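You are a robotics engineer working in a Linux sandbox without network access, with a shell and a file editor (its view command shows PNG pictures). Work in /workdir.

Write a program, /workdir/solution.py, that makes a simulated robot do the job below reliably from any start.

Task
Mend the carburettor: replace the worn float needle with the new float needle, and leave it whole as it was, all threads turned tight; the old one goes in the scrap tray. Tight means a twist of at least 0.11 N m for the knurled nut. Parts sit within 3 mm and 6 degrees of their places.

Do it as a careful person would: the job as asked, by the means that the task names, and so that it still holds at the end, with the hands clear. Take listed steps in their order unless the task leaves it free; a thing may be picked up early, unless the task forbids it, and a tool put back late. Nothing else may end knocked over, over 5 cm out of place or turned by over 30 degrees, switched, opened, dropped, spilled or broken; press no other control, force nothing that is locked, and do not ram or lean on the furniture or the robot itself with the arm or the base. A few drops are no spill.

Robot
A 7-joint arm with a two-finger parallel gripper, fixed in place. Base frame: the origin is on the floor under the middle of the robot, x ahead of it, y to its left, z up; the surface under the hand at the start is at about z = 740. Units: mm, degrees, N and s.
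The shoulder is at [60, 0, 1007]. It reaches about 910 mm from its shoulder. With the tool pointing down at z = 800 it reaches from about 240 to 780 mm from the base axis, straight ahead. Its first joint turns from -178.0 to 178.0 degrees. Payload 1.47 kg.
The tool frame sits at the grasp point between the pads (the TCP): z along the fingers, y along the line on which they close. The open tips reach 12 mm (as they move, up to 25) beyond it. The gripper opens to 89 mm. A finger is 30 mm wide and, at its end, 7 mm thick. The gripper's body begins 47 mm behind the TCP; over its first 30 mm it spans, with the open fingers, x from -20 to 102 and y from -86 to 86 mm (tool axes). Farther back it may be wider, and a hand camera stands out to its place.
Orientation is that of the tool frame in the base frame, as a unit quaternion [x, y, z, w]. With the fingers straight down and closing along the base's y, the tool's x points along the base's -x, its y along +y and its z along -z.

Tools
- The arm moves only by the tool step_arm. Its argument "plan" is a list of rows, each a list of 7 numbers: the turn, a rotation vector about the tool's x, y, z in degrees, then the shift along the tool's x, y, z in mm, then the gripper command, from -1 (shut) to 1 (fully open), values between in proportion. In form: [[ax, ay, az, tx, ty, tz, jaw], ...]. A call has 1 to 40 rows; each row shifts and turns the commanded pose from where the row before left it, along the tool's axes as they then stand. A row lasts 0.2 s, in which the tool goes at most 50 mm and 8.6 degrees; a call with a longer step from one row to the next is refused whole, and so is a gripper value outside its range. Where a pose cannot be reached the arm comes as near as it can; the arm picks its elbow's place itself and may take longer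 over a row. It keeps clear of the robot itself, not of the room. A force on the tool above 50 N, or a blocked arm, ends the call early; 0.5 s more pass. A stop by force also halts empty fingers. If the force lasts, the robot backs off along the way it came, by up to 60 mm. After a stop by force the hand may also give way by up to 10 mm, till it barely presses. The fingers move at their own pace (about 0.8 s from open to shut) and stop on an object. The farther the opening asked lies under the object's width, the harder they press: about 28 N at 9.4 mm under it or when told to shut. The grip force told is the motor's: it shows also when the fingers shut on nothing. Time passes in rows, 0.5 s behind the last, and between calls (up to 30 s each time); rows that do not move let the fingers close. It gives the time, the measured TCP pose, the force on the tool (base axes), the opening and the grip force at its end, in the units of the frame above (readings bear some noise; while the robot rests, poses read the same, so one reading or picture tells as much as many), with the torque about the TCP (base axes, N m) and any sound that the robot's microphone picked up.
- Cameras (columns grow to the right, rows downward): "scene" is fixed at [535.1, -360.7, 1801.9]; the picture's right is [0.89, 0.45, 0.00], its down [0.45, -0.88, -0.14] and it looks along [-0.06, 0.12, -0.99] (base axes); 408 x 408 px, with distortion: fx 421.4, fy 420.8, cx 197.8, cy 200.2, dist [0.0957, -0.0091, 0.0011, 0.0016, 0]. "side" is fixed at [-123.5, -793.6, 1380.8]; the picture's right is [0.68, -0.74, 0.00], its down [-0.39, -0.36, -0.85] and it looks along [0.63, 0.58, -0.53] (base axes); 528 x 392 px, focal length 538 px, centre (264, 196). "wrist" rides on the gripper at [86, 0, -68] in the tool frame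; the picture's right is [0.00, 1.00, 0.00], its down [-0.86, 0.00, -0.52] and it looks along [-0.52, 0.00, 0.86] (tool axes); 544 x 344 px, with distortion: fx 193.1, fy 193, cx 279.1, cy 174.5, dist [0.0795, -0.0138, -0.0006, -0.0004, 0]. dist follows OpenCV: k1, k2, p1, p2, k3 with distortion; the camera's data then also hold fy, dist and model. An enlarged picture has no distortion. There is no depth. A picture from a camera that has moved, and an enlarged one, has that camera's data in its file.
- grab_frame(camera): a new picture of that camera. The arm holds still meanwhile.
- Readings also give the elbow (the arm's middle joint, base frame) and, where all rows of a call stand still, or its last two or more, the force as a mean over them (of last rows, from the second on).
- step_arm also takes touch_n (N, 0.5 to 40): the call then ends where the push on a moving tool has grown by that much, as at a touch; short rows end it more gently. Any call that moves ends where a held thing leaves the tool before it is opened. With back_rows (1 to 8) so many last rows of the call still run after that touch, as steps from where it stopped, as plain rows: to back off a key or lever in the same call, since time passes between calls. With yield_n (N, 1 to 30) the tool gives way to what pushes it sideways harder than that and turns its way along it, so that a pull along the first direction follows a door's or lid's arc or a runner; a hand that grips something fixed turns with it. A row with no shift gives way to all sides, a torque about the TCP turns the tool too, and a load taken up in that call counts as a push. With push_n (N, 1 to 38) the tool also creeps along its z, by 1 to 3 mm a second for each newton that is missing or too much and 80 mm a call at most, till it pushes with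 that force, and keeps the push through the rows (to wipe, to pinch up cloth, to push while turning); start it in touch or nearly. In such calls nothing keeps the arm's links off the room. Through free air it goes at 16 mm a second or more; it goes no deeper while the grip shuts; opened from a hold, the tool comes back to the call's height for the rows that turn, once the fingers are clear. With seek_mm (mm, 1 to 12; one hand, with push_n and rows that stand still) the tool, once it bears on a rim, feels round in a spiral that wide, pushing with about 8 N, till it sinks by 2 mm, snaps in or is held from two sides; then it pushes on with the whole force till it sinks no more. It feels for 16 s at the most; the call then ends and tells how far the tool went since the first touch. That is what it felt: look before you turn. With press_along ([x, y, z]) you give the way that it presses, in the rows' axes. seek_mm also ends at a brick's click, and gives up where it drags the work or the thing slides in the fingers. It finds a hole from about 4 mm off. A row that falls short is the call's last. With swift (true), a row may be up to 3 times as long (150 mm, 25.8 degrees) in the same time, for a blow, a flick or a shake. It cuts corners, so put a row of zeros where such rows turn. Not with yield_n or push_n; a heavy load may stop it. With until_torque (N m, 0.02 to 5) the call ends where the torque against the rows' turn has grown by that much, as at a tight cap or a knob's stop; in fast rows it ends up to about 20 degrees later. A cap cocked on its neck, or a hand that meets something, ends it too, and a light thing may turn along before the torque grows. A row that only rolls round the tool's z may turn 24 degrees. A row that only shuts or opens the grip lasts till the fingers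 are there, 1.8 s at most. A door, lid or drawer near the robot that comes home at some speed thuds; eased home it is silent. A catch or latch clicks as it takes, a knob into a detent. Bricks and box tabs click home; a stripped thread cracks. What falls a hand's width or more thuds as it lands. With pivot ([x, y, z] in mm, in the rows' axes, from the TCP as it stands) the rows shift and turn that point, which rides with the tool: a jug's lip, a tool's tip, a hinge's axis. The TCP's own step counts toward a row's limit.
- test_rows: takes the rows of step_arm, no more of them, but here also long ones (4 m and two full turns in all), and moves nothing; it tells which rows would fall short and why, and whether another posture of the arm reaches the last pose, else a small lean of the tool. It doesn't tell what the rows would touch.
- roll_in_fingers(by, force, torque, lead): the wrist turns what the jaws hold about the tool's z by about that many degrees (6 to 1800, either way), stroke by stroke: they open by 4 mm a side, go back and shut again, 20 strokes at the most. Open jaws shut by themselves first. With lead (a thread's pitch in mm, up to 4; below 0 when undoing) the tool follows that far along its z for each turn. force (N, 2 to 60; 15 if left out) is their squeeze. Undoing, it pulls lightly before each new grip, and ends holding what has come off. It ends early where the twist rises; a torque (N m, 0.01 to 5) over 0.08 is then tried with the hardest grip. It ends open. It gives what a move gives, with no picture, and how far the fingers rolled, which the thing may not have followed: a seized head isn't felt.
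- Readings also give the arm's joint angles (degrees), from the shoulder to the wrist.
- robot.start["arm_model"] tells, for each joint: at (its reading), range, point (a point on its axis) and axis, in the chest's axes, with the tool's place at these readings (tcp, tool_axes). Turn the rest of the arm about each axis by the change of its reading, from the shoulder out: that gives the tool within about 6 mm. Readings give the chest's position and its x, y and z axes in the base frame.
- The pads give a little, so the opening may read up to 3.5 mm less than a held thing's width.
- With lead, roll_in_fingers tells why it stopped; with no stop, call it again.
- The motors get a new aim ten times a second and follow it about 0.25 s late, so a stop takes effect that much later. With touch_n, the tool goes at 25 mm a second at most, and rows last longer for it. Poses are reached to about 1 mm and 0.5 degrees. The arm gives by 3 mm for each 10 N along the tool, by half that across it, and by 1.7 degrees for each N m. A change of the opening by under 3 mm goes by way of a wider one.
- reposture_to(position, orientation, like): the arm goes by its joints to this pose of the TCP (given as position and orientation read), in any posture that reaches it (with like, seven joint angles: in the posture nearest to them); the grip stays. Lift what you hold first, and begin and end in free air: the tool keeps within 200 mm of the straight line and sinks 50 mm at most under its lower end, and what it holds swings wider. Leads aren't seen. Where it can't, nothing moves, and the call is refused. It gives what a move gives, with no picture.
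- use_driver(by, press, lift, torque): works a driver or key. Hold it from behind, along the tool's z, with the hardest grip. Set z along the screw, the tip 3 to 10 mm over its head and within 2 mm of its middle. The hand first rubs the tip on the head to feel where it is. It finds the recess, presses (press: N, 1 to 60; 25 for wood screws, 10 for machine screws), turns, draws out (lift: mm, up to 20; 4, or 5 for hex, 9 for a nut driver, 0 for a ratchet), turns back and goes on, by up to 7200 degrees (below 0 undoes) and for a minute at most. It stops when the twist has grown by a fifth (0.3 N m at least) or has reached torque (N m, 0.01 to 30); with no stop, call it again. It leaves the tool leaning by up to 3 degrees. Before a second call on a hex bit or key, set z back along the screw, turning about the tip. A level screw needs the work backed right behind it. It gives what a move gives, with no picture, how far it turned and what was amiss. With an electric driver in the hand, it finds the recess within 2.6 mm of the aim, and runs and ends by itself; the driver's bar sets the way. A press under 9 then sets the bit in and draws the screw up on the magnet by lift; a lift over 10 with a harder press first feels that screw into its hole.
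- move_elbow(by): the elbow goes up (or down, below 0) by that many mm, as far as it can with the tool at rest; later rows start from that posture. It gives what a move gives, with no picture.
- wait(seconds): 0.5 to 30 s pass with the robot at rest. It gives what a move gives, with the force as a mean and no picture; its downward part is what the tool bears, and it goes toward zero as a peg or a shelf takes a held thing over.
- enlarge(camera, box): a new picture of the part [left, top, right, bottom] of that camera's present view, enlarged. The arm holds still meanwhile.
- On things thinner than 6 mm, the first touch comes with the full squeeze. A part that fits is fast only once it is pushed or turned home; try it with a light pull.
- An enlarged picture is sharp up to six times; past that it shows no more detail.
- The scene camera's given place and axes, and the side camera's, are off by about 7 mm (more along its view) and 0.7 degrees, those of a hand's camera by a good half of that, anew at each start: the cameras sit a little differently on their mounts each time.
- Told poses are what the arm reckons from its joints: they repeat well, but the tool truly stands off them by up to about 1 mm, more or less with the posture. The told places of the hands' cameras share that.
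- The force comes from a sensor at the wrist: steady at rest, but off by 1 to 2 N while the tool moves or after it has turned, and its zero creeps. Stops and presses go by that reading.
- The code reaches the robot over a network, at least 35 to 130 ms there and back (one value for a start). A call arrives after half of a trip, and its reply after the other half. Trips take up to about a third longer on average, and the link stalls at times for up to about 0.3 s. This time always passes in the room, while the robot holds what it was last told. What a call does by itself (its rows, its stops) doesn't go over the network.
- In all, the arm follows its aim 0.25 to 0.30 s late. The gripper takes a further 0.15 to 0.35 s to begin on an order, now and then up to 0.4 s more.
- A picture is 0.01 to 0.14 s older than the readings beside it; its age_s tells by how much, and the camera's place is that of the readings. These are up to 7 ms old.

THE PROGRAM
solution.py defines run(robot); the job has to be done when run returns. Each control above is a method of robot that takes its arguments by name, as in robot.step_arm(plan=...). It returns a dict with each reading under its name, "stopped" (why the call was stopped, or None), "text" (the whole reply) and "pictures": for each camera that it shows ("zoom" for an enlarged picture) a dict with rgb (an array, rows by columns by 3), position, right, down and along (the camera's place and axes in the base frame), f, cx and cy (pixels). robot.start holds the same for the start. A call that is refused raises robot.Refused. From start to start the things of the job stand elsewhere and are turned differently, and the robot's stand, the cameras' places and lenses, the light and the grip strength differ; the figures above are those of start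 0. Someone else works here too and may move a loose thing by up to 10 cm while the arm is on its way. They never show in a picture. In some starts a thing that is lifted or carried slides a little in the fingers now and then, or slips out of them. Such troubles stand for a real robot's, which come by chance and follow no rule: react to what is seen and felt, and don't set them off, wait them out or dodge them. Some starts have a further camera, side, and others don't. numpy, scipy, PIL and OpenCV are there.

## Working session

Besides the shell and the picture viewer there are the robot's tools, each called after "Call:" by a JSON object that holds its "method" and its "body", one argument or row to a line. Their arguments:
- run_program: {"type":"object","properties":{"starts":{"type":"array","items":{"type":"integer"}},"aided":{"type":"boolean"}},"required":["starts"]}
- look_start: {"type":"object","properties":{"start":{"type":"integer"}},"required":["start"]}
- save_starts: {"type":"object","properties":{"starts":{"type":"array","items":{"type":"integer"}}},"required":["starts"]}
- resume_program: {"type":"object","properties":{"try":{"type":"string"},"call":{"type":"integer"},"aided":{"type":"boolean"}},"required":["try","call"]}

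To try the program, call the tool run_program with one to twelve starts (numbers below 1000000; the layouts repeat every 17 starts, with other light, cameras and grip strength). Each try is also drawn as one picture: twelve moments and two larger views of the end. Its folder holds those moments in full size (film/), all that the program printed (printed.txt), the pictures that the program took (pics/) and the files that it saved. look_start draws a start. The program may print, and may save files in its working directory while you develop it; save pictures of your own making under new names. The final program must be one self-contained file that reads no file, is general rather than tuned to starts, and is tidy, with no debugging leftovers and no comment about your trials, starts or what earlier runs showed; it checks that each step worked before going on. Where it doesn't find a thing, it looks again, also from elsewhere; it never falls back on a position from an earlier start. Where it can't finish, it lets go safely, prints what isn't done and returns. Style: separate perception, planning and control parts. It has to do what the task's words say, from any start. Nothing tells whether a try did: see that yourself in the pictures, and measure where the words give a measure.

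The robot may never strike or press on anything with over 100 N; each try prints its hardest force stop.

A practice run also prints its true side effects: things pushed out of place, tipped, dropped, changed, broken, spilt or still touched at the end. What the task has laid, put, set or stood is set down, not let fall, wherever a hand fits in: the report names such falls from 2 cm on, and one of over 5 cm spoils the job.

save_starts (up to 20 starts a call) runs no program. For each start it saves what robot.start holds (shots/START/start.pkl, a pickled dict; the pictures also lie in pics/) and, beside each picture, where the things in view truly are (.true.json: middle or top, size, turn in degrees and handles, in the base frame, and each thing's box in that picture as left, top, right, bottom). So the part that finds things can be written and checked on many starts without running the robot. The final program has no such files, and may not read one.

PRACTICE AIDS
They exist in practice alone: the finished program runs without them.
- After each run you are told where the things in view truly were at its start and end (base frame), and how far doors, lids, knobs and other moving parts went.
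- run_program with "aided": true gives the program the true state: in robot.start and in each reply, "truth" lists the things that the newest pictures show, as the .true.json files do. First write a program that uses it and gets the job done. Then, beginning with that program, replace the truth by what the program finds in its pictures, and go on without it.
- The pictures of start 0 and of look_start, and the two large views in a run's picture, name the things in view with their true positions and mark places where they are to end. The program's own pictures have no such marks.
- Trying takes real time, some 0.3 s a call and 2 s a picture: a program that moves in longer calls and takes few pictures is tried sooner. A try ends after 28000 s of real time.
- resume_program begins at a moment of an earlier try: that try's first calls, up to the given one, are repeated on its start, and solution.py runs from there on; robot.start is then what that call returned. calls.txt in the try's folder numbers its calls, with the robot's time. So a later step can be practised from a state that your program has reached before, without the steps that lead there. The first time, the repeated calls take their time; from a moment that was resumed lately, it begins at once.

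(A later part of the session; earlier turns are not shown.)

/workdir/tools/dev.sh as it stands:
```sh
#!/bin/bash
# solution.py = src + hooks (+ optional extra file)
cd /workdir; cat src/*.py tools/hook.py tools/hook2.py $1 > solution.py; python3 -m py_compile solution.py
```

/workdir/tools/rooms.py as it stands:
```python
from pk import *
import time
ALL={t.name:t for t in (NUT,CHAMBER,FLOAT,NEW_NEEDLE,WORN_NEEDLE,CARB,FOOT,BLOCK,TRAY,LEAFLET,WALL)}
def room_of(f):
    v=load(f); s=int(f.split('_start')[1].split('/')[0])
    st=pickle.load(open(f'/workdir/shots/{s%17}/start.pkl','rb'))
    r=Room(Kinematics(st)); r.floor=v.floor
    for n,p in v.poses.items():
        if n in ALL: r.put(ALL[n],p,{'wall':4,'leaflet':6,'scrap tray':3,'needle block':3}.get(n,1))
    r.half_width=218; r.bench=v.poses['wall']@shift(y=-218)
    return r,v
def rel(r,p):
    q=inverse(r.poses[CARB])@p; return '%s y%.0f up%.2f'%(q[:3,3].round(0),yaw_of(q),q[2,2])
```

```bash
cd /workdir; cat src/00_head.py src/20_parts.py src/24_things.py src/44_moves.py; cat tools/berths.py
```

```text
"""Replace the worn float needle of the carburettor.

The file has five parts: geometry, what is known about the parts, perception, planning, control, and
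then the job itself.  Lengths are in mm and angles in degrees; a pose is a 4 x 4 matrix.
"""
from collections import namedtuple
from dataclasses import dataclass, replace
from functools import cached_property, lru_cache, partial
from itertools import chain, islice, product

import cv2
import numpy as np
from scipy.spatial import ConvexHull
from scipy.spatial.transform import Rotation


class Trouble(Exception):
    """A step could not be done."""


class Mishap(Trouble):
    """Something went wrong that a fresh look and another try may mend."""


# ======================================================================================================
# The parts and the hand
# ======================================================================================================
# Each thing has its origin under its middle.  The carburettor's lies on the bench under the stud, with
# x toward its mouth; chamber and float have the same axes when they are fitted.

BENCH = 740.0
SHOULDER = np.array([60.0, 0.0, 1007.0])
FULL_OPENING = 89.0
UPRIGHT = np.eye(4)


def tip_reach(opening):
    """How far the finger tips reach beyond the TCP: they swing on 55 mm links."""
    return float(np.sqrt(55.0 ** 2 - (opening / 2 - 9.0) ** 2) - 30.0)


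# How the hand may hold a part.  A grip has the hand's pose in the part's frame, the openings when shut and
# open, and a rank, lowest first.  A pinch is a line of the part along which the fingers can close, and the
# points of its sides that they can take.
Grip = namedtuple("Grip", "frame width gap rank", defaults=(0,))
Pinch = namedtuple("Pinch", "axis width points")


@dataclass(eq=False)
class Thing:
    name: str
    bulk: list                  # convex solids that the hand keeps clear of
    shape: list = ()
    period: float = 180.0       # a turn about its z by this much leaves it the same; 0 if it is round
    tumbles: tuple = ()         # turns from upright after which it can also rest
    lean: float = 18.0          # how far it may lean when it is let go
    grips: tuple = ()           # for taking it off the carburettor and fitting it
    pinches: tuple = ()         # for any other move
    home: np.ndarray = None     # its place on the carburettor
    berth: tuple = (-140, -20)  # about where it is laid by: along the bench from the carburettor, far from the edge
    draw: float = 30.0          # how far it rises to come clear of that place
    posts: float = 0.0          # how high over the bench the open fingers land there
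    lid: tuple = None           # a plain patch of its top: half length and width, the radius of a boss in it, height
    ledge: tuple = None         # height and material of its top, on which a loose part can lie

    @cached_property
    def corners(self):
        return np.vstack(self.bulk)

    @cached_property
    def middle(self):
        return (self.corners.min(0) + self.corners.max(0)) / 2

    @cached_property
    def radius(self):
        return float(np.linalg.norm(self.corners - self.middle, axis=1).max())

    def resting(self, attitude):
        """Its pose on a point of a level surface when it is turned like this."""
        spin = rigid(attitude[:3, :3])
        return shift(*-carry(spin, self.middle)[:2], -carry(spin, self.corners)[:, 2].min()) @ spin

    @cached_property
    def rests(self):
        return [UPRIGHT] + [self.resting(tumble) for tumble in self.tumbles]

    def leanings(self, rest):
        """A rest, then poses on an edge from which the part settles into that rest."""
        leans = product("xy", (self.lean, -self.lean)) if self.lean else ()
        return [rest] + [self.resting(turn(axis, angle) @ rest) for axis, angle in leans]

    def twins(self, pose, step=15):
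        """The poses that cannot be told from this one; a round thing's lie `step` apart."""
        return [pose @ turn("z", angle) for angle in np.arange(0, 360, self.period or step)]


def from_above(position, yaws, width, gap, rank=0):
    return [Grip(hand_pose(position, yaw), width, gap, rank) for yaw in yaws]


X, Y, Z = np.eye(3)
ON_SIDE, ON_END, ON_HEAD = turn("x", 90), turn("y", 90), turn("y", 180)

NUT = Thing("nut", [lathed((11, 0), (11, 14), count=12)], NUT_SHAPE, 0, (ON_END, ON_HEAD),
            grips=from_above((0, 0, 27), [0], 22, 34), home=shift(z=107), berth=(-20, 90), draw=20, lid=(4, 4, 0, 14),
            pinches=[Pinch(Y, 22, [(0, 0, 9), (0, 0, 6)]), Pinch(Z, 14, [(0, 0, 7)])])
CHAMBER = Thing("chamber", [box((-35, 35), (-29, 29), (0, 33.1)), lathed((7.5, 33), (7.5, 35), count=8)],
                CHAMBER_SHAPE, 180, (ON_SIDE, ON_END, ON_HEAD),
                grips=from_above((0, 0, 29), [0, 180], 58, 74) + from_above((0, 0, 26), [90, -90], 70, 84, 1),
                home=shift(z=72), draw=60, lid=(30, 24, 13, 33.1), ledge=(33.1, "grey"),
                pinches=[Pinch(Y, 58, [(0, 0, z) for z in (17, 26, 8)]),
                         Pinch(X, 70, [(0, 0, z) for z in (17, 26, 8)])])
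FLOAT = Thing("float", [box((-24.7, 26.5), (-22.5, 22.5), (0, 24))], FLOAT_SHAPE, 360,
              (ON_SIDE, turn("x", -90), ON_END, turn("y", -90), ON_HEAD),
              grips=from_above((-6, 0, 33), [0, 180], 45, 57), home=shift(z=72), berth=(-30, -70), draw=60,
              pinches=[Pinch(Y, 45, [(x, 0, 12) for x in (-7, 2, -17)]),
                       Pinch(X, 51, [(0.8, 0, 15)]), Pinch(Z, 24, [(-8, y, 12) for y in (-16, 16)])])
NEW_NEEDLE = Thing("new needle", [lathed((3.5, 0), (3.5, 20), count=12)], NEW_NEEDLE_SHAPE, 0, (ON_END,), 0,
                   grips=from_above((8, 0, 36.5), [0], 7, 20) + from_above((8, 0, 36.5), [180], 7, 20, 1),
                   home=shift(16.1, 0, 72), posts=84,
                   pinches=[Pinch(Y, 7, [(0, 0, z) for z in (14, 10, 6)]), Pinch(Z, 20, [(0, 0, 10)])])
WORN_NEEDLE = replace(NEW_NEEDLE, name="worn needle", shape=WORN_NEEDLE_SHAPE)
NEEDLES = (NEW_NEEDLE, WORN_NEEDLE)

CARB = Thing("carburettor", [box((-75, 55), (-40, 40), (0, 6)), box((-56, -40), (-31, 31), (0, 67)),
                             box((-45, 52), (-19, 19), (30, 69)), box((-13, 13), (-13, 13), (0, 32)),
                             box((-38, 38), (-32, 32), (64, 72)), box((-33, 33), (-27, 27), (72, 78)),
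                             box((11, 21), (-43, 0), (51, 62)), box((-23, -13), (-31, 0), (44, 54)),
                             lathed((5.5, 72), (5.5, 101), (3, 114), count=8), box((10, 30), (-15, 15), (72, 84))],
             CARB_SHAPE, 360, ledge=(72, "grey"))
FOOT = Thing("end of the foot plate, between its screws", [box((-9.5, 9.5), (-18, 18), (0, 6))],
             home=shift(x=-65.5), ledge=(6, "blue"))
BLOCK = Thing("needle block", [box((-35, 35), (-28, 28), (0, 20))],
              [Solid(box((-35, 35), (-28, 28), (0, 20)), RED, "brown")], ledge=(20, "brown"))
TRAY = Thing("scrap tray", [box((47 * s, 55 * s), (-43, 43), (0, 25)) for s in (-1, 1)]
             + [box((-55, 55), (35 * s, 43 * s), (0, 25)) for s in (-1, 1)] + [box((-50, 50), (-38, 38), (0, 4))],
             [Solid(rounded((-55, 55), (-42.5, 42.5), (25,), 13), WARM, "brass")], ledge=(4, "brass"))
LEAFLET = Thing("leaflet", [np.array([[x, y, z] for x in (-210, 210) for y, z in ((-97, 0), (97, 0), (0, 266))])])
WALL = Thing("wall", [box((-2000, 2000), (0, 300), (0, 1500))])


# ---- Moves of a part ---------------------------------------------------------------------------------

Move = namedtuple("Move", "source grip goal")
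Shove = namedtuple("Shove", "start way goal")
APPROACH = 30.0
NEARLY_SHUT = 4.0
TILTS = (0, 10, -10, 20, -20, 30, -30, 35, -35, 40, -40, 45, 50, 55, 60)
PAD_POINTS = ((0, 15), (-7, 10), (7, 10), (0, 7), (-11, 6), (11, 6), (-5, 3.6), (5, 3.6), (-10, 3.6), (10, 3.6),
              (-13, 3.6), (13, 3.6))


def sides_of(room, thing, pose):
    """The poses that a part may be taken for: a round one that stands free can be gripped from any side."""
    return [pose] if thing.period or abs(pose[2, 2]) < 0.9 or room.at_home(thing, pose) else thing.twins(pose)


def carrying_yaw(thing, pose, goal):
    """The yaw at which to take a part up so that the wrist need not turn on the way to the goal."""
    swing = bearing(place_of(goal) - SHOULDER) - bearing(place_of(pose) - SHOULDER)
    return yaw_of(goal @ thing.grips[0].frame) - swing


def fitting_grips(room, thing, pose, yaw):
    """The grips that serve on the carburettor, each with the pose that it is meant for."""
    def effort(pair):
        source, grip = pair
        return grip.rank, abs(wrap(yaw_of(source @ grip.frame) - yaw))

    return sorted(product(sides_of(room, thing, pose), thing.grips), key=effort) if is_upright(pose) else []


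def loose_grips(room, thing, pose, yaw):
    """All other ways to hold the part, the firm ones with an upright hand first."""
    for spare, tilt, pinch in product((12, 6), TILTS, thing.pinches):
        sides = sides_of(room, thing, pose)
        lines = [(side, sign * side[:3, :3] @ pinch.axis) for side in sides for sign in (1, -1)[:1 + (len(sides) == 1)]]
        hands = [(side, hand_pose((0, 0, 0), bearing(line) + 90) @ turn("x", -np.degrees(np.arcsin(line[2]))))
                 for side, line in lines if abs(line[2]) < 0.5]
        hands.sort(key=lambda pair: abs(wrap(yaw_of(pair[1]) - yaw)))
        for (x, depth), point, (side, hand) in product(PAD_POINTS, pinch.points, hands):
            hand = shift(*carry(side, point)) @ hand @ turn("y", tilt) @ shift(-x, 0, depth - tip_reach(pinch.width))
            yield side, Grip(inverse(side) @ hand, pinch.width, min(pinch.width + spare, FULL_OPENING - 3))


def is_level(room, hand, grip, slope=0.25):
    """Whether the fingers close along a fairly level line over the bench, at a tilt that the hand can take."""
    return abs(hand[2, 1]) < slope and -42 < hand_angles(hand)[1] < 95 and room.over_bench(hand, grip.width)


def choose_move(room, thing, grips, goals, useful=lambda goal: True):
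    """The first grip with which the part can be taken up and put at one of the goals, or None."""
    def roomy(hand, grip):
        stages = ((0, grip.gap), (0, grip.width), (APPROACH / 2, grip.gap), (APPROACH, grip.gap))
        return (all(room.clearance(hand @ shift(z=-back), opening, [thing], caution) >= 0 for back, opening in stages)
                and room.kinematics.posture(hand) is not None and not room.is_barred(hand))

    @lru_cache(maxsize=None)
    def serves(index):
        return useful(goals[index])

    grips = [(source, grip) for source, grip in grips if goals and is_level(room, goals[0] @ grip.frame, grip)
             and is_level(room, source @ grip.frame, grip, 0.5)]
    for caution in (2.5, 1.0):
        hopeless = set()
        for source, grip in grips:
            key = (grip.gap, *grip.frame.round(1).flat)
            if key not in hopeless and len(hopeless) < 40 and roomy(source @ grip.frame, grip):
                turns = [abs(wrap(yaw_of(goal @ grip.frame) - yaw_of(source @ grip.frame))) // 45 for goal in goals]
                for index in np.argsort(turns, kind="stable"):
                    if roomy(goals[index] @ grip.frame, grip) and serves(index):
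                        return Move(source, grip, goals[index])
                hopeless.add(key)
    return None


def strokes(thing, pose, heading, overlap):
    """Poses of the nearly shut hand just behind a part, from which its tips can shove it toward a heading."""
    frame = upright(carry(pose, thing.middle), heading)
    part = carry(inverse(frame) @ pose, thing.corners)
    rear = part[part[:, 0] < part[:, 0].min() + 2, 1].mean()
    for tilt, yaw in product((0, -7, 7, -15, 20, 45), (90, -90, 0, 180)):
        hand = hand_pose((0, 0, 0), yaw, tilt)
        cloud = carry(hand, hand_cloud(NEARLY_SHUT)[0])
        heights = cloud[:, 2] - cloud[:, 2].min()
        tips, front = cloud[heights < 3, 1], cloud[heights < np.ptp(part[:, 2]), 0].max()
        least, most = max(rear, 0) + overlap - tips.max(), min(rear, 0) - overlap - tips.min()
        for aside in ((least + most) / 2, least, most) if least <= most else ():
            yield frame @ shift(part[:, 0].min() - front - 4, aside, part[:, 2].min() - cloud[:, 2].min()) @ hand


def choose_shove(room, thing, pose, useful):
    """A way to shove a part out of a tight corner, or None."""
    corners = carry(pose, thing.corners)
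    spare = min(room.distances(corners, [thing]).min(), 1.0) - 1.5
    turns = sorted(range(0, 360, 15), key=lambda angle: angle % 90 > 0)
    for overlap, turned, length in product((4, -0.5), turns, (35, 65, 95)):
        heading = bearing(pose[:3, 1]) + turned
        way = carry(turn("z", heading), (length, 0, 0))
        slides = [shift(*share * way) for share in np.linspace(0, 1, length // 8)]
        path = np.array([carry(slide, corners) for slide in slides])
        if room.distances(path, [thing]).min() < spare or not room.on_bench(path[-1], 15).all():
            continue
        starts = (start for start in strokes(thing, pose, heading, overlap)
                  if all(room.allows(shift(z=rise) @ start, NEARLY_SHUT) for rise in (0, APPROACH / 2, APPROACH))
                  and all(room.allows(slide @ start, NEARLY_SHUT, [thing]) for slide in slides))
        for start in islice(starts, 1):
            if useful(slides[-1] @ pose):
                return Shove(start, way, slides[-1] @ pose)
    return None


def free_places(room, thing, rest, count=8):
    """Poses for a part on the open bench, well within reach and close to its berth."""
    carb = room.poses[CARB]
    points = carry(at_height(carb, room.floor), box(range(-375, 301, 15), range(-195, 196, 15), [0]))
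    spare = room.distances(points + (0, 0, 3), [thing]) - thing.radius
    reach = np.linalg.norm(points[:, :2] - SHOULDER[:2], axis=1)
    usable = room.on_bench(points, 45 + thing.radius) & (spare > 32) & (reach > 320)
    usable &= room.gap_to(CARB, points) > 55 + thing.radius / 2
    for bump in room.bumps:
        usable &= np.linalg.norm(points[:, :2] - bump[:2, 3], axis=1) > 45
    offsets = carry(inverse(carb), points)[:, :2] - thing.berth
    cost = np.linalg.norm(offsets * (1, 2), axis=1) + 0.3 * np.abs(reach - 450)
    cost += 4 * np.maximum(120 + thing.radius - room.gap_to(WALL, points), 0)
    chosen = points[usable][np.argsort(cost[usable])][:3 * count:3]
    return [shift(*point) @ attitude for point in chosen for attitude in all_round(rest, 30)]


def nearest_rests(thing, pose):
    return sorted(thing.rests, key=lambda rest: -rest[2, :3] @ pose[2, :3])


def next_move(room, thing, pose, yaw, goals=(), fitting=False):
    """A move to one of the goals (to the open bench, if none is given), one that leads toward that, or None."""
    def best(pose, places, any_grip=True, **options):
        grips = chain(fitting_grips(room, thing, pose, yaw), loose_grips(room, thing, pose, yaw) if any_grip else ())
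        return choose_move(room, thing, grips, places, **options)

    def righting(pose):
        """Lists of places at which the part is nearer to upright."""
        for rest in thing.rests:
            if rest[2, 2] > pose[2, 2] + 0.4:
                yield from (free_places(room, thing, lean) for lean in thing.leanings(rest))
        if thing is NEW_NEEDLE and not is_upright(pose) and room.is_fitted(CHAMBER):
            yield thing.twins(room.home(CHAMBER) @ shift(-24, 0, 33.1))

    def onward(pose):
        direct = best(pose, goals or free_places(room, thing, UPRIGHT), not fitting)
        return direct or next(filter(None, (best(pose, places) for places in righting(pose))), None)

    in_the_open = free_places(room, thing, nearest_rests(thing, pose)[0], 3)
    return (onward(pose) or best(pose, in_the_open, useful=onward)
            or choose_shove(room, thing, pose, lambda goal: best(goal, in_the_open)))


import sys; sys.path.insert(0,'/workdir/tools')
from rooms import *
def layouts():
    F={}
    for run in sorted(glob.glob('/workdir/runs/02[569]_start*')+glob.glob('/workdir/runs/03[23]_start*')):
        s=int(run.split('start')[1]); fs=sorted(glob.glob(run+'/d*_inspect_nut.pkl'))
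        if fs: F[s%17]=fs[0]
    return F
def laid(f):
    r,v=room_of(f)
    for th in (NUT,CHAMBER,FLOAT):
        m=next_move(r,th,r.home(th),0); r.put(th,m.goal)
    return r,v
if __name__=='__main__':
    for L,f in sorted(layouts().items()):
        r,v=laid(f); c=lambda p:carry(inverse(r.poses[CARB]),p)[:2].round().astype(int)
        print(L,'sh',c(SHOULDER),*['%s%s'%(t.name[:4],c(place_of(r.poses[t]))) for t in (TRAY,LEAFLET,NEW_NEEDLE,NUT,CHAMBER,FLOAT)])
```

```bash
cd /workdir; cat src/54_handler.py src/60_job.py
```

```text
class Handler:
    """Takes parts up and puts them down."""
    SEATED = 2.3        # a part that stops no farther over its place than this is in it
    SLIDE = 10.0        # how far a part may slide toward the finger tips on its way
    PECKS = ((0, 0), (1.3, 0), (-1.3, 0), (0, 1.3), (0, -1.3),
             (-0.9, -0.9), (0.9, 0.9), (-0.9, 0.9), (0.9, -0.9), (2.6, 0), (-2.6, 0))

    def __init__(self, arm, eyes, room, pilot):
        self.arm, self.eyes, self.room, self.pilot = arm, eyes, room, pilot
        self.thing, self.grip = None, None

    def landing(self, thing, pose):
        """The height at which the open finger tips land round a part."""
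        if self.room.at_home(thing, pose):
            return self.room.poses[CARB][2, 3] + thing.posts
        return self.room.ground(thing, pose).height

    def headroom(self, thing, pose):
        """How far over this pose a part is carried."""
        return thing.draw if self.room.at_home(thing, pose) else APPROACH

    def holds(self, grip):
        return abs(self.arm.opening - grip.width + 1) < 3.5 and self.arm.grip_force > 8

    def squeeze(self, thing, grip):
        self.arm.set_opening(max(grip.width - 12, 0))
        if not self.holds(grip):
            raise Mishap(f"the fingers have not closed on the {thing.name}")

    def land(self, thing, hand, on_tips=True):
        """Creeps to a pose beside a part; by touch where the finger tips have to land."""
        if not on_tips:
            self.arm.feel(hand, stride=3.0)
        elif not self.arm.feel(shift(z=3) @ hand, stride=3.0):
            self.arm.feel(shift(z=-3) @ hand, 2.0, 0.8)
        if distance(self.arm.pose, hand) > 3.5:
            self.room.bumps.append(hand)
            raise Mishap(f"the fingers met something on their way to the {thing.name}")

    def reach_for(self, thing, pose, grip):
        """Brings the open fingers round the part."""
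        hand = pose @ grip.frame
        self.pilot.set_opening(grip.gap)
        self.pilot.travel([hand @ shift(z=-APPROACH)])
        self.land(thing, hand, underside(hand, grip.gap) < self.landing(thing, pose) + 1.5)

    def lift(self, thing, grip, height):
        if self.arm.feel(shift(z=height) @ self.arm.aim, 12.0, 5.0):
            raise Mishap(f"the {thing.name} is caught")
        self.thing, self.grip = thing, grip
        self.room.remove(thing)

    def take(self, thing, pose, grip):
        self.reach_for(thing, pose, grip)
        self.squeeze(thing, grip)
        self.lift(thing, grip, self.headroom(thing, pose))

    def held_pose(self):
        return self.arm.pose @ inverse(self.grip.frame)

    def check_hold(self, goal, play=(1.8, 1.8, 2.5)):
        """Looks at the held part.  A big one that has slid is used as it now lies; the needle is taken afresh."""
        thing, grip = self.thing, self.grip
        if not self.holds(grip):
            raise Mishap(f"the {thing.name} has slipped")
        if thing in NEEDLES and not self.room.at_home(thing, goal):
            return
        view = self.eyes.close_up(carry(self.held_pose(), thing.middle), thing.radius + 12)
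        if thing is NEW_NEEDLE:
            if grip.rank == 0 and tip_astray(view, self.held_pose()) > 1.6:
                raise Mishap("the new needle has slid in the fingers")
            return
        slide = slide_in_hand(view, thing, self.held_pose())
        self.grip = grip._replace(frame=grip.frame @ shift(*-slide * (np.abs(slide) > play)))

    def hover(self, goal):
        """Carries the held part to over its goal."""
        over = shift(z=self.headroom(self.thing, goal)) @ goal
        load = carry(inverse(self.grip.frame), skin(self.thing.corners, 8))
        self.pilot.travel([over @ self.grip.frame], np.vstack([load, load + (0, 0, self.SLIDE)]))
        self.check_hold(goal)
        if distance(self.arm.aim, over @ self.grip.frame) > 1:
            self.arm.go(over @ self.grip.frame, stride=10.0)

    def lower(self, goal):
        """Lowers the held part till it touches; tells how far short of the goal that was."""
        arm, hand = self.arm, goal @ self.grip.frame
        if not arm.feel(shift(z=4) @ hand, stride=3.0) and not arm.feel(shift(z=-10) @ hand, stride=1.0):
            raise Mishap(f"there is nothing under the {self.thing.name}")
        return arm.pose[2, 3] - hand[2, 3]

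    def seat(self, goal):
        """Lowers the held part into its place on the carburettor.

        If it ends too high, it may have slid in the fingers; else it has caught, and is tried a little to each side.
        """
        for peck in self.PECKS:
            aside = shift(*self.arm.pose[:3, :2] @ peck) @ goal
            self.arm.go(at_height(aside @ self.grip.frame, self.arm.aim[2, 3]), stride=3.0)
            if self.lower(aside) > self.SEATED and self.thing not in NEEDLES:
                self.check_hold(goal, (1.8, 1.8, 1.2))
            if self.held_pose()[2, 3] - goal[2, 3] < self.SEATED:
                return
            self.arm.go(shift(z=4) @ self.arm.aim, stride=3.0)
        raise Mishap(f"the {self.thing.name} does not go into its place")

    def put(self, goal, leeway=12.0):
        """Carries the held part to its goal, sets it down by touch, at most `leeway` too high, and lets go."""
        arm, thing = self.arm, self.thing
        self.hover(goal)
        if self.room.at_home(thing, goal):
            self.seat(goal)
            rise = self.landing(thing, goal) + 1.2 - underside(arm.aim, self.grip.gap)
            if rise > 0:
                arm.go(shift(z=rise) @ arm.aim)
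        elif self.lower(goal) > leeway:
            self.room.bumps.append(arm.aim)
            raise Mishap(f"something is in the way of the {thing.name}")
        self.room.put(thing, goal)
        self.release(self.grip.gap)

    def release(self, gap):
        self.thing = None
        self.arm.set_opening(gap)
        self.arm.go(self.arm.aim @ shift(z=-APPROACH), stride=10.0)

    def shove(self, thing, move):
        """Feels for the ground behind a part, and pushes the part along with the finger tips."""
        arm = self.arm
        self.pilot.set_opening(NEARLY_SHUT)
        self.pilot.travel([shift(z=APPROACH) @ move.start])
        self.land(thing, move.start)
        arm.go(shift(z=1.3) @ arm.aim)
        arm.feel(shift(*move.way) @ arm.aim, 4.0, 2.0)
        arm.go(shift(*-move.way / 15) @ arm.aim, shift(z=APPROACH) @ arm.aim, stride=10.0)
        self.room.put(thing, move.goal, 8)

    def carry_out(self, thing, move):
        if isinstance(move, Shove):
            return self.shove(thing, move)
        self.take(thing, move.source, move.grip)
        self.put(move.goal)

    def set_aside(self, **options):
        """Sets the held part down on the open bench, resting much as it hangs."""
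        room, thing, grip, pose = self.room, self.thing, self.grip, self.held_pose()
        for rest in nearest_rests(thing, pose):
            for place in sorted(free_places(room, thing, rest), key=lambda place: angle_between(place, pose) // 45):
                hand = place @ grip.frame
                hand = shift(z=np.clip(room.floor - underside(hand, grip.width), 0, 8)) @ hand
                if is_level(room, hand, grip) and room.allows(hand, grip.gap, caution=2.5):
                    return self.put(place, **options)
        raise Trouble(f"there is no room to set the {thing.name} down")

    def recover(self):
        """After a mishap: ends with empty, open fingers clear of the work."""
        arm, thing = self.arm, self.thing
        if thing and self.holds(self.grip):
            arm.go(at_height(arm.aim, arm.aim[2, 3] + 45), stride=10.0)
            return self.set_aside(leeway=np.inf)
        if thing:
            self.room.put(thing, upright((*arm.pose[:2, 3], self.room.floor), yaw_of(self.held_pose())), 8)
        self.release(max(arm.opening + 10, 20) if arm.grip_force > 8 else arm.opening)


class Wrench:
    """Turns the nut on its stud, stroke by stroke."""
    PITCH = 1.0
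    THREAD = 6.0        # how far over its seat the nut meets the stud's thread
    SNUG, TIGHT = 0.09, 0.125       # N m

    def __init__(self, arm, room, handler):
        self.arm, self.room, self.handler = arm, room, handler
        self.grip = NUT.grips[0]
        self.seat = place_of(room.home(NUT) @ self.grip.frame)
        self.low, self.high = turning_range(room, room.home(NUT) @ self.grip.frame, self.grip.gap, [NUT])
        self.lead = self.PITCH * (self.high - self.low) / 360

    def hand(self, yaw, rise):
        return hand_pose(self.seat + (0, 0, rise), yaw)

    def nut(self, yaw, rise):
        return self.hand(yaw, rise) @ inverse(self.grip.frame)

    def roll(self, start, end, rise, swing=18.5, **stops):
        poses = [self.hand(yaw, rise) for yaw in np.linspace(start, end, 3)]
        return self.arm.follow(poses, swing=swing, **stops)

    def regrip(self, yaw, rise):
        """Lets go, turns to the yaw and grips again."""
        middle = (self.low + self.high) / 2
        self.arm.set_opening(self.grip.gap)
        if self.roll(middle + wrap(self.arm.yaw - middle), yaw, rise):
            raise Mishap("the hand met something as it turned back")
        self.handler.squeeze(NUT, self.grip)

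    def holds_fast(self):
        """Pulls lightly on the nut."""
        return self.arm.feel(shift(z=4) @ self.arm.aim, 4.0, 1.0)

    def undo(self):
        """Unscrews the nut and ends holding it over the stud."""
        self.handler.reach_for(NUT, self.nut(self.low, 0), self.grip)
        self.handler.squeeze(NUT, self.grip)
        for rise in np.arange(0, 2 * self.THREAD, self.lead):
            if self.roll(self.low, self.high, rise):
                raise Mishap("the hand met something as it undid the nut")
            if not self.holds_fast():
                return self.handler.lift(NUT, self.grip, NUT.draw - rise)
            self.regrip(self.low, rise + self.lead)
        raise Trouble("the nut does not come off")

    def start_thread(self):
        """Sets the held nut on the stud and turns it till the thread holds it."""
        handler, goal = self.handler, self.nut(self.high, self.THREAD)
        handler.hover(goal)
        handler.seat(goal)
        on_stud = self.arm.aim @ inverse(handler.grip.frame)
        self.arm.go(*(shift(z=-0.8) @ on_stud @ turn("z", yaw) @ handler.grip.frame
                      for yaw in np.linspace(0, self.low - self.high, 13)), swing=18.5)
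        if not self.holds_fast():
            raise Mishap("the nut has not taken the thread")
        handler.thing = None
        self.room.put(NUT, self.room.home(NUT))

    def do_up(self):
        """Screws the nut down till it stops and then as hard as the fingers can; tells the twist by a slow turn."""
        rise = min(self.arm.pose[2, 3] - self.seat[2], self.THREAD)
        for _ in range(int(2 * self.THREAD / self.lead)):
            self.regrip(self.high, rise)
            rise = max(rise - self.lead, 0.0)
            if self.roll(self.high, self.low, rise + self.lead / 2, until_torque=self.SNUG):
                self.regrip(self.high, rise)
                self.roll(self.high, self.high - 30, rise, 3.0)
                self.regrip(self.high, rise)
                if self.roll(self.high, self.high - 30, rise, 3.0, until_torque=self.TIGHT):
                    return self.handler.release(self.grip.gap)
        raise Trouble("the nut does not come tight")


# ======================================================================================================
# The job
# ======================================================================================================

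class Job:
    """The steps in their order; each goes on till a look shows that it is done."""
    TRIES = 12

    def __init__(self, robot):
        self.arm = Arm(robot)
        self.eyes = Eyes(robot, self.arm)
        self.room = Room(Kinematics(robot.start))
        self.pilot = Pilot(self.arm, self.room)
        self.scout = Scout(self.arm, self.eyes, self.room, self.pilot)
        self.handler = Handler(self.arm, self.eyes, self.room, self.pilot)

    def persist(self, attempt):
        """Repeats an attempt till it finds nothing left to do; clears up after each mishap."""
        upset = False
        for _ in range(self.TRIES):
            try:
                if upset:
                    self.handler.recover()
                    upset = False
                if attempt():
                    return
            except Mishap as mishap:
                print(f"Trying again: {mishap}.")
                upset = True
        raise Trouble("too many tries went wrong")

    def plan(self, thing, goals=(), fitting=False):
        """The part to move next, and its move: the given part, or a loose one that keeps the hand from it."""
        room, pose = self.room, self.room.poses[thing]
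        yaw = carrying_yaw(thing, pose, goals[0]) if fitting and not thing.period else self.arm.yaw
        move = next_move(room, thing, pose, yaw, goals, fitting)
        if move:
            return thing, move
        gaps = {other: room.gap_to(other, carry(pose, thing.middle)) for other in (CHAMBER, FLOAT, NUT, NEW_NEEDLE)
                if other is not thing and other in room.poses and not room.is_fitted(other)}
        for other in sorted((other for other in gaps if gaps[other] < 70), key=gaps.get):
            move = next_move(room, other, self.scout.locate(other), self.arm.yaw)
            if move:
                return other, move
        raise Trouble(f"the hand cannot get at the {thing.name}")

    def move(self, thing, goals=(), fitting=False):
        self.handler.carry_out(*self.plan(thing, goals, fitting))

    def is_ready(self, thing):
        """Whether a part stands clear of the carburettor, so that it can be taken up and fitted in one move."""
        room, pose = self.room, self.room.poses[thing]
        return not is_over(CARB, room.poses[CARB], place_of(pose)) and bool(
            choose_move(room, thing, fitting_grips(room, thing, pose, 0), free_places(room, thing, UPRIGHT)))

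    def lies_by_carburettor(self, pose):
        """Whether the new needle lies where the fitted chamber leaves no room for the hand."""
        middle = carry(pose, NEW_NEEDLE.middle)
        return not is_upright(pose) and middle[2] < self.room.floor + 20 and self.room.gap_to(CARB, middle) < 20

    def stand_new_needle(self):
        """A lying needle is stood up by way of the chamber's top, the one place where the hand can lie level."""
        def attempt():
            pose = self.scout.locate(NEW_NEEDLE)
            return self.is_ready(NEW_NEEDLE) or self.lies_by_carburettor(pose) or self.move(NEW_NEEDLE)

        self.persist(attempt)

    def take_off(self, thing):
        def attempt():
            pose = self.scout.locate(thing)
            if not is_over(CARB, self.room.poses[CARB], place_of(pose)):
                return True
            if thing is NUT and self.room.at_home(NUT, pose):
                Wrench(self.arm, self.room, self.handler).undo()
                return self.handler.set_aside()
            return self.move(thing)

        self.persist(attempt)

    def scrap_worn_needle(self):
        def attempt():
            tray = self.scout.locate_tray()
            pose = self.scout.locate(WORN_NEEDLE)
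            places = [tray @ shift(x, 0, TRAY.ledge[0]) @ attitude for rest in WORN_NEEDLE.rests[:2]
                      for x in (0, -15, 15) for attitude in all_round(rest, 30)]
            places = [place for place in places if is_upright(place) == is_upright(pose)]
            return is_over(TRAY, tray, carry(pose, WORN_NEEDLE.middle), 2) or self.move(WORN_NEEDLE, places)

        self.persist(attempt)

    def fit(self, thing, over=None):
        """Fits a part.  If that fails, the part that it goes over may have been disturbed, and is seen to first."""
        tries = iter(range(self.TRIES))

        def attempt():
            pose = self.scout.locate(thing)
            if next(tries) and over and not is_over(CARB, self.room.poses[CARB], place_of(pose)):
                self.fit(over)
            return self.room.is_fitted(thing) or self.move(thing, [self.room.home(thing)], True)

        self.persist(attempt)

    def fit_new_needle(self):
        def attempt():
            room, pose = self.room, self.scout.locate(NEW_NEEDLE)
            if is_upright(pose):
                return room.is_fitted(NEW_NEEDLE) or self.move(NEW_NEEDLE, [room.home(NEW_NEEDLE)], True)
            if room.gap_to(CARB, place_of(pose)) < 45:
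                return self.move(NEW_NEEDLE, free_places(room, NEW_NEEDLE, NEW_NEEDLE.rests[1]))
            self.fit(CHAMBER)
            self.stand_new_needle()
            return self.take_off(CHAMBER)

        self.persist(attempt)

    def screw_on_nut(self):
        def attempt():
            pose = self.scout.locate(NUT)
            wrench = Wrench(self.arm, self.room, self.handler)
            if self.room.at_home(NUT, pose):
                on_stud = upright(carry(pose, NUT.middle) - NUT.middle, wrench.low)
                self.handler.reach_for(NUT, on_stud, wrench.grip)
            else:
                thing, move = self.plan(NUT, [wrench.nut(wrench.high, wrench.THREAD)], True)
                if not self.room.at_home(NUT, move.goal):
                    return self.handler.carry_out(thing, move)
                self.handler.take(NUT, move.source, move.grip)
                wrench.start_thread()
            wrench.do_up()
            return True

        self.persist(attempt)
        self.persist(lambda: self.scout.locate(NUT) is not None)
        if not self.room.is_fitted(NUT):
            raise Trouble("the nut has jammed short of its seat")

    def steps(self):
        return [("find the work", self.scout.survey),
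                ("stand the new needle ready", self.stand_new_needle),
                ("undo the nut", lambda: self.take_off(NUT)),
                ("lift the chamber off", lambda: self.take_off(CHAMBER)),
                ("take the float out", lambda: self.take_off(FLOAT)),
                ("put the worn needle in the scrap tray", self.scrap_worn_needle),
                ("put the new needle in", self.fit_new_needle),
                ("put the float back", lambda: self.fit(FLOAT)),
                ("put the chamber back", lambda: self.fit(CHAMBER, FLOAT)),
                ("screw the nut tight", self.screw_on_nut)]

    def stand_clear(self):
        if self.handler.thing or self.arm.grip_force > 8:
            self.handler.recover()
        self.arm.go(at_height(self.arm.aim, max(self.arm.aim[2, 3], BENCH + 260)))


def run(robot):
    job = Job(robot)
    steps = job.steps()
    try:
        while steps:
            steps[0][1]()
            steps.pop(0)
    except (Trouble, robot.Refused) as trouble:
        print(f"Stopped: {trouble}. Not done: {'; '.join(name for name, _ in steps)}.")
    try:
        job.stand_clear()
    except (Trouble, robot.Refused) as trouble:
        print(f"The hand is not clear of the work: {trouble}.")
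```

```bash
cd /workdir; python3 tools/berths.py; cat tools/carries.py; cat tools/mc2.py
```

```text
0 sh [-136 -395] scra[22 95] leaf[331 132] new [-240   96] nut[-255   45] cham[-165  -75] floa[135 -60]
1 sh [ -42 -512] scra[196 -29] leaf[355 128] new [-150  -30] nut[-45 105] cham[-225  -75] floa[-345 -105]
2 sh [ -84 -395] scra[197 -30] leaf[303 141] new [-150  -30] nut[-45 105] cham[-300  -15] floa[-195  -90]
3 sh [-196 -462] scra[-30 105] leaf[356  36] new [-206  135] nut[-255   75] cham[-165  -75] floa[  90 -120]
4 sh [ -87 -396] scra[196 -30] leaf[326 132] new [-150  -31] nut[-30 105] cham[-300  -15] floa[-195  -90]
5 sh [-186 -345] scra[196 -29] leaf[333 135] new [-167  135] nut[-30 105] cham[-300  -15] floa[-285   90]
6 sh [ -93 -511] scra[196 -30] leaf[338 132] new [ 12 -84] nut[-15 105] cham[-165  -75] floa[ -60 -120]
7 sh [ -96 -462] scra[-23 112] leaf[281 110] new [ 96 -31] nut[-255   75] cham[-165  -75] floa[ -30 -120]
8 sh [ -92 -513] scra[-14 105] leaf[288  27] new [-67 -53] nut[-150  -30] cham[-240  -60] floa[-345 -105]
9 sh [-237 -344] scra[198 -32] leaf[347 140] new [-253   39] nut[-30 105] cham[-315  -30] floa[   0 -120]
10 sh [-127 -504] scra[197 -32] leaf[346 141] new [-75  55] nut[-15 105] cham[-165  -75] floa[-270  -75]
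11 sh [-238 -393] scra[196 -33] leaf[333 132] new [-149  -24] nut[-30 105] cham[-300  -15] floa[-375  -90]
12 sh [-279 -412] scra[196 -32] leaf[352 122] new [-73 -44] nut[-30 105] cham[-165  -75] floa[ -15 -120]
13 sh [ -43 -512] scra[192 -36] leaf[352 141] new [ 67 -26] nut[-15 105] cham[-165  -75] floa[ -30 -120]
14 sh [ -42 -462] scra[198 -32] leaf[340 135] new [-149  -30] nut[-45 105] cham[-225  -75] floa[ -30 -120]
15 sh [-186 -344] scra[196 -32] leaf[314 136] new [-131  -70] nut[-30 105] cham[-300  -15] floa[  45 -120]
16 sh [-142 -562] scra[  8 110] leaf[335 115] new [-159  -44] nut[-255   75] cham[-240  -75] floa[135 -75]
import sys; sys.path.insert(0,'/workdir/tools')
from berths import *
def load_of(th,g):
    l=carry(inverse(g.frame),skin(th.corners,8)); return np.vstack([l,l+(0,0,10)])
for L,f in sorted(layouts().items()):
    r,v=room_of(f); c=lambda p:carry(inverse(r.poses[CARB]),place_of(p)).round().astype(int).tolist()
    out=[]; t0=time.time()
    for th in (NUT,CHAMBER,FLOAT):
        m=next_move(r,th,r.home(th),0); r.remove(th)
        a=shift(z=th.draw+4*(th is NUT))@m.source@m.grip.frame; b=shift(z=30)@m.goal@m.grip.frame
        w=route(r,a,b,m.grip.width,load_of(th,m.grip)); r.put(th,m.goal)
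        pts=[c(p) for p in w]; pts=[p for i,p in enumerate(pts) if i==0 or p!=pts[i-1]]
        out.append('%s %s'%(th.name[:3],' '.join('%d,%d,%d'%tuple(p) for p in pts[1:])))
    print(L,' | '.join(out),'%.1fs'%(time.time()-t0))
"""mc2.py seed n: parts moved by someone; checks looks, plan and routes."""
import sys; sys.path.insert(0,'/workdir/tools')
from berths import *
import copy
from collections import Counter
rng=np.random.default_rng(int(sys.argv[1])); N=int(sys.argv[2])
F=layouts(); RM={L:laid(f) for L,f in F.items()}
res=Counter()
for i in range(N):
    L=rng.choice(sorted(F)); r,v=RM[L]; r=copy.copy(r); r.poses=dict(r.poses); r.obstacles=dict(r.obstacles); th=[CHAMBER,FLOAT,NUT,NEW_NEEDLE][rng.integers(4)]
    if th not in r.poses: continue
    r.remove(WORN_NEEDLE)
    for o in {CHAMBER:(FLOAT,NEW_NEEDLE),FLOAT:(NEW_NEEDLE,),NUT:(FLOAT,NEW_NEEDLE,CHAMBER),NEW_NEEDLE:()}[th]: r.put(o,r.home(o))
    for k in range(50):
        a=rng.uniform(0,6.283); d=rng.uniform(55,100)
        p=at_height(shift(d*np.cos(a),d*np.sin(a),0)@r.poses[th]@turn('z',rng.uniform(-30,30)),r.floor)
        pts=carry(p,th.corners)
        if r.on_bench(pts,8).all() and r.distances(np.vstack([pts,carry(p,th.middle)]),[th]).min()>8 and r.distances(carry(p,th.middle),[th])>th.radius: break
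    else: continue
    r.put(th,p); t0=time.time(); mid=carry(p,th.middle)
    points=mid+0.3*th.radius*box((-1,1),(-1,1),[0]); hand=v.hand; op=57; out='ok'
    az=bearing(mid-SHOULDER); yaw=hand_angles(hand)[0]+rng.choice([0,90,-90])
    for j in range(2):
        for g in islice(vantages(r,inverse(v.hand)@v.pose,points,165,yaw,op,[th]),6):
            if route(r,hand,g,op): hand=g; break
        else: out='nolook%d'%j; break
        q=r.kinematics.posture(hand,0); yaw=hand_angles(hand)[0]+np.copysign(90,q[6])
    if out in('ok','nolook1'):
        goals=[r.home(th)]
        if th is NUT:
            lo,hi=turning_range(r,r.home(NUT)@NUT.grips[0].frame,34,[NUT]); goals=[hand_pose(place_of(r.home(NUT)@NUT.grips[0].frame)+(0,0,6),hi)@inverse(NUT.grips[0].frame)]
        m=next_move(r,th,p,hand_angles(hand)[0],goals,True)
        if not m: out='nomove'
        else:
            op2=NEARLY_SHUT if isinstance(m,Shove) else m.grip.gap
            while min(r.clearance(hand,g) for g in np.linspace(op,op2,6))<4 and hand[2,3]<BENCH+200: hand=shift(z=10)@hand
            if isinstance(m,Shove): out='shove' if route(r,hand,shift(z=APPROACH)@m.start,op2) else 'noway shove'
            else:
                h=m.source@m.grip.frame
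                if not route(r,hand,h@shift(z=-APPROACH),op2): out='noway'
                else:
                    r.remove(th); over=shift(z=th.draw if r.at_home(th,m.goal) else APPROACH)@m.goal@m.grip.frame
                    if not route(r,shift(z=APPROACH)@h,over,m.grip.width,carry(inverse(m.grip.frame),th.corners)): out='noway load'
                    elif not r.at_home(th,m.goal): out='twostep'
    res[out]+=1
    if out not in('ok','twostep'): print('L%d'%L,th.name,rel(r,p),'reach %.0f'%np.linalg.norm(mid[:2]-SHOULDER[:2]),out,'%.0fs'%(time.time()-t0),flush=True)
print(sorted(F),res)
```

```bash
cd /workdir; (timeout 500 python3 tools/mc2.py 1 120 > /tmp/mc_a.txt 2>&1 &) ; timeout 500 python3 tools/mc2.py 2 120 > /tmp/mc_b.txt 2>&1; sleep 20; cat /tmp/mc_a.txt /tmp/mc_b.txt
```

```text
L10 new needle [ 1. 74. -1.] y75 up0.00 reach 593 nomove 1s
L10 new needle [ 9. 68. -1.] y-105 up0.00 reach 588 nomove 1s
L10 new needle [-89. -28.  -1.] y75 up0.00 reach 479 nomove 1s
L13 new needle [97. 68. -0.] y-169 up0.00 reach 605 nomove 1s
L10 new needle [-98.  -3.  -1.] y75 up0.00 reach 504 nomove 1s
L10 new needle [-59. 136.  -1.] y-105 up0.00 reach 645 nomove 1s
L5 new needle [-144.  223.    0.] y86 up1.00 reach 570 nolook0 0s
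L13 new needle [121. -39.  -0.] y11 up0.00 reach 509 nomove 1s
[0, 1, 2, 3, 4, 5, 6, 7, 8, 9, 10, 11, 12, 13, 14, 15, 16] Counter({'ok': 98, 'twostep': 14, 'nomove': 7, 'nolook0': 1})
L10 new needle [-53. 108.  -1.] y75 up0.00 reach 618 nomove 1s
L10 new needle [-101.  128.   -1.] y-105 up0.00 reach 635 nomove 1s
L10 new needle [-49. 134.  -1.] y75 up0.00 reach 644 nomove 1s
[0, 1, 2, 3, 4, 5, 6, 7, 8, 9, 10, 11, 12, 13, 14, 15, 16] Counter({'ok': 98, 'twostep': 19, 'nomove': 3})
```

```bash
cd /workdir; tools/dev.sh; wc -l solution.py
```

```text
2007 solution.py
```

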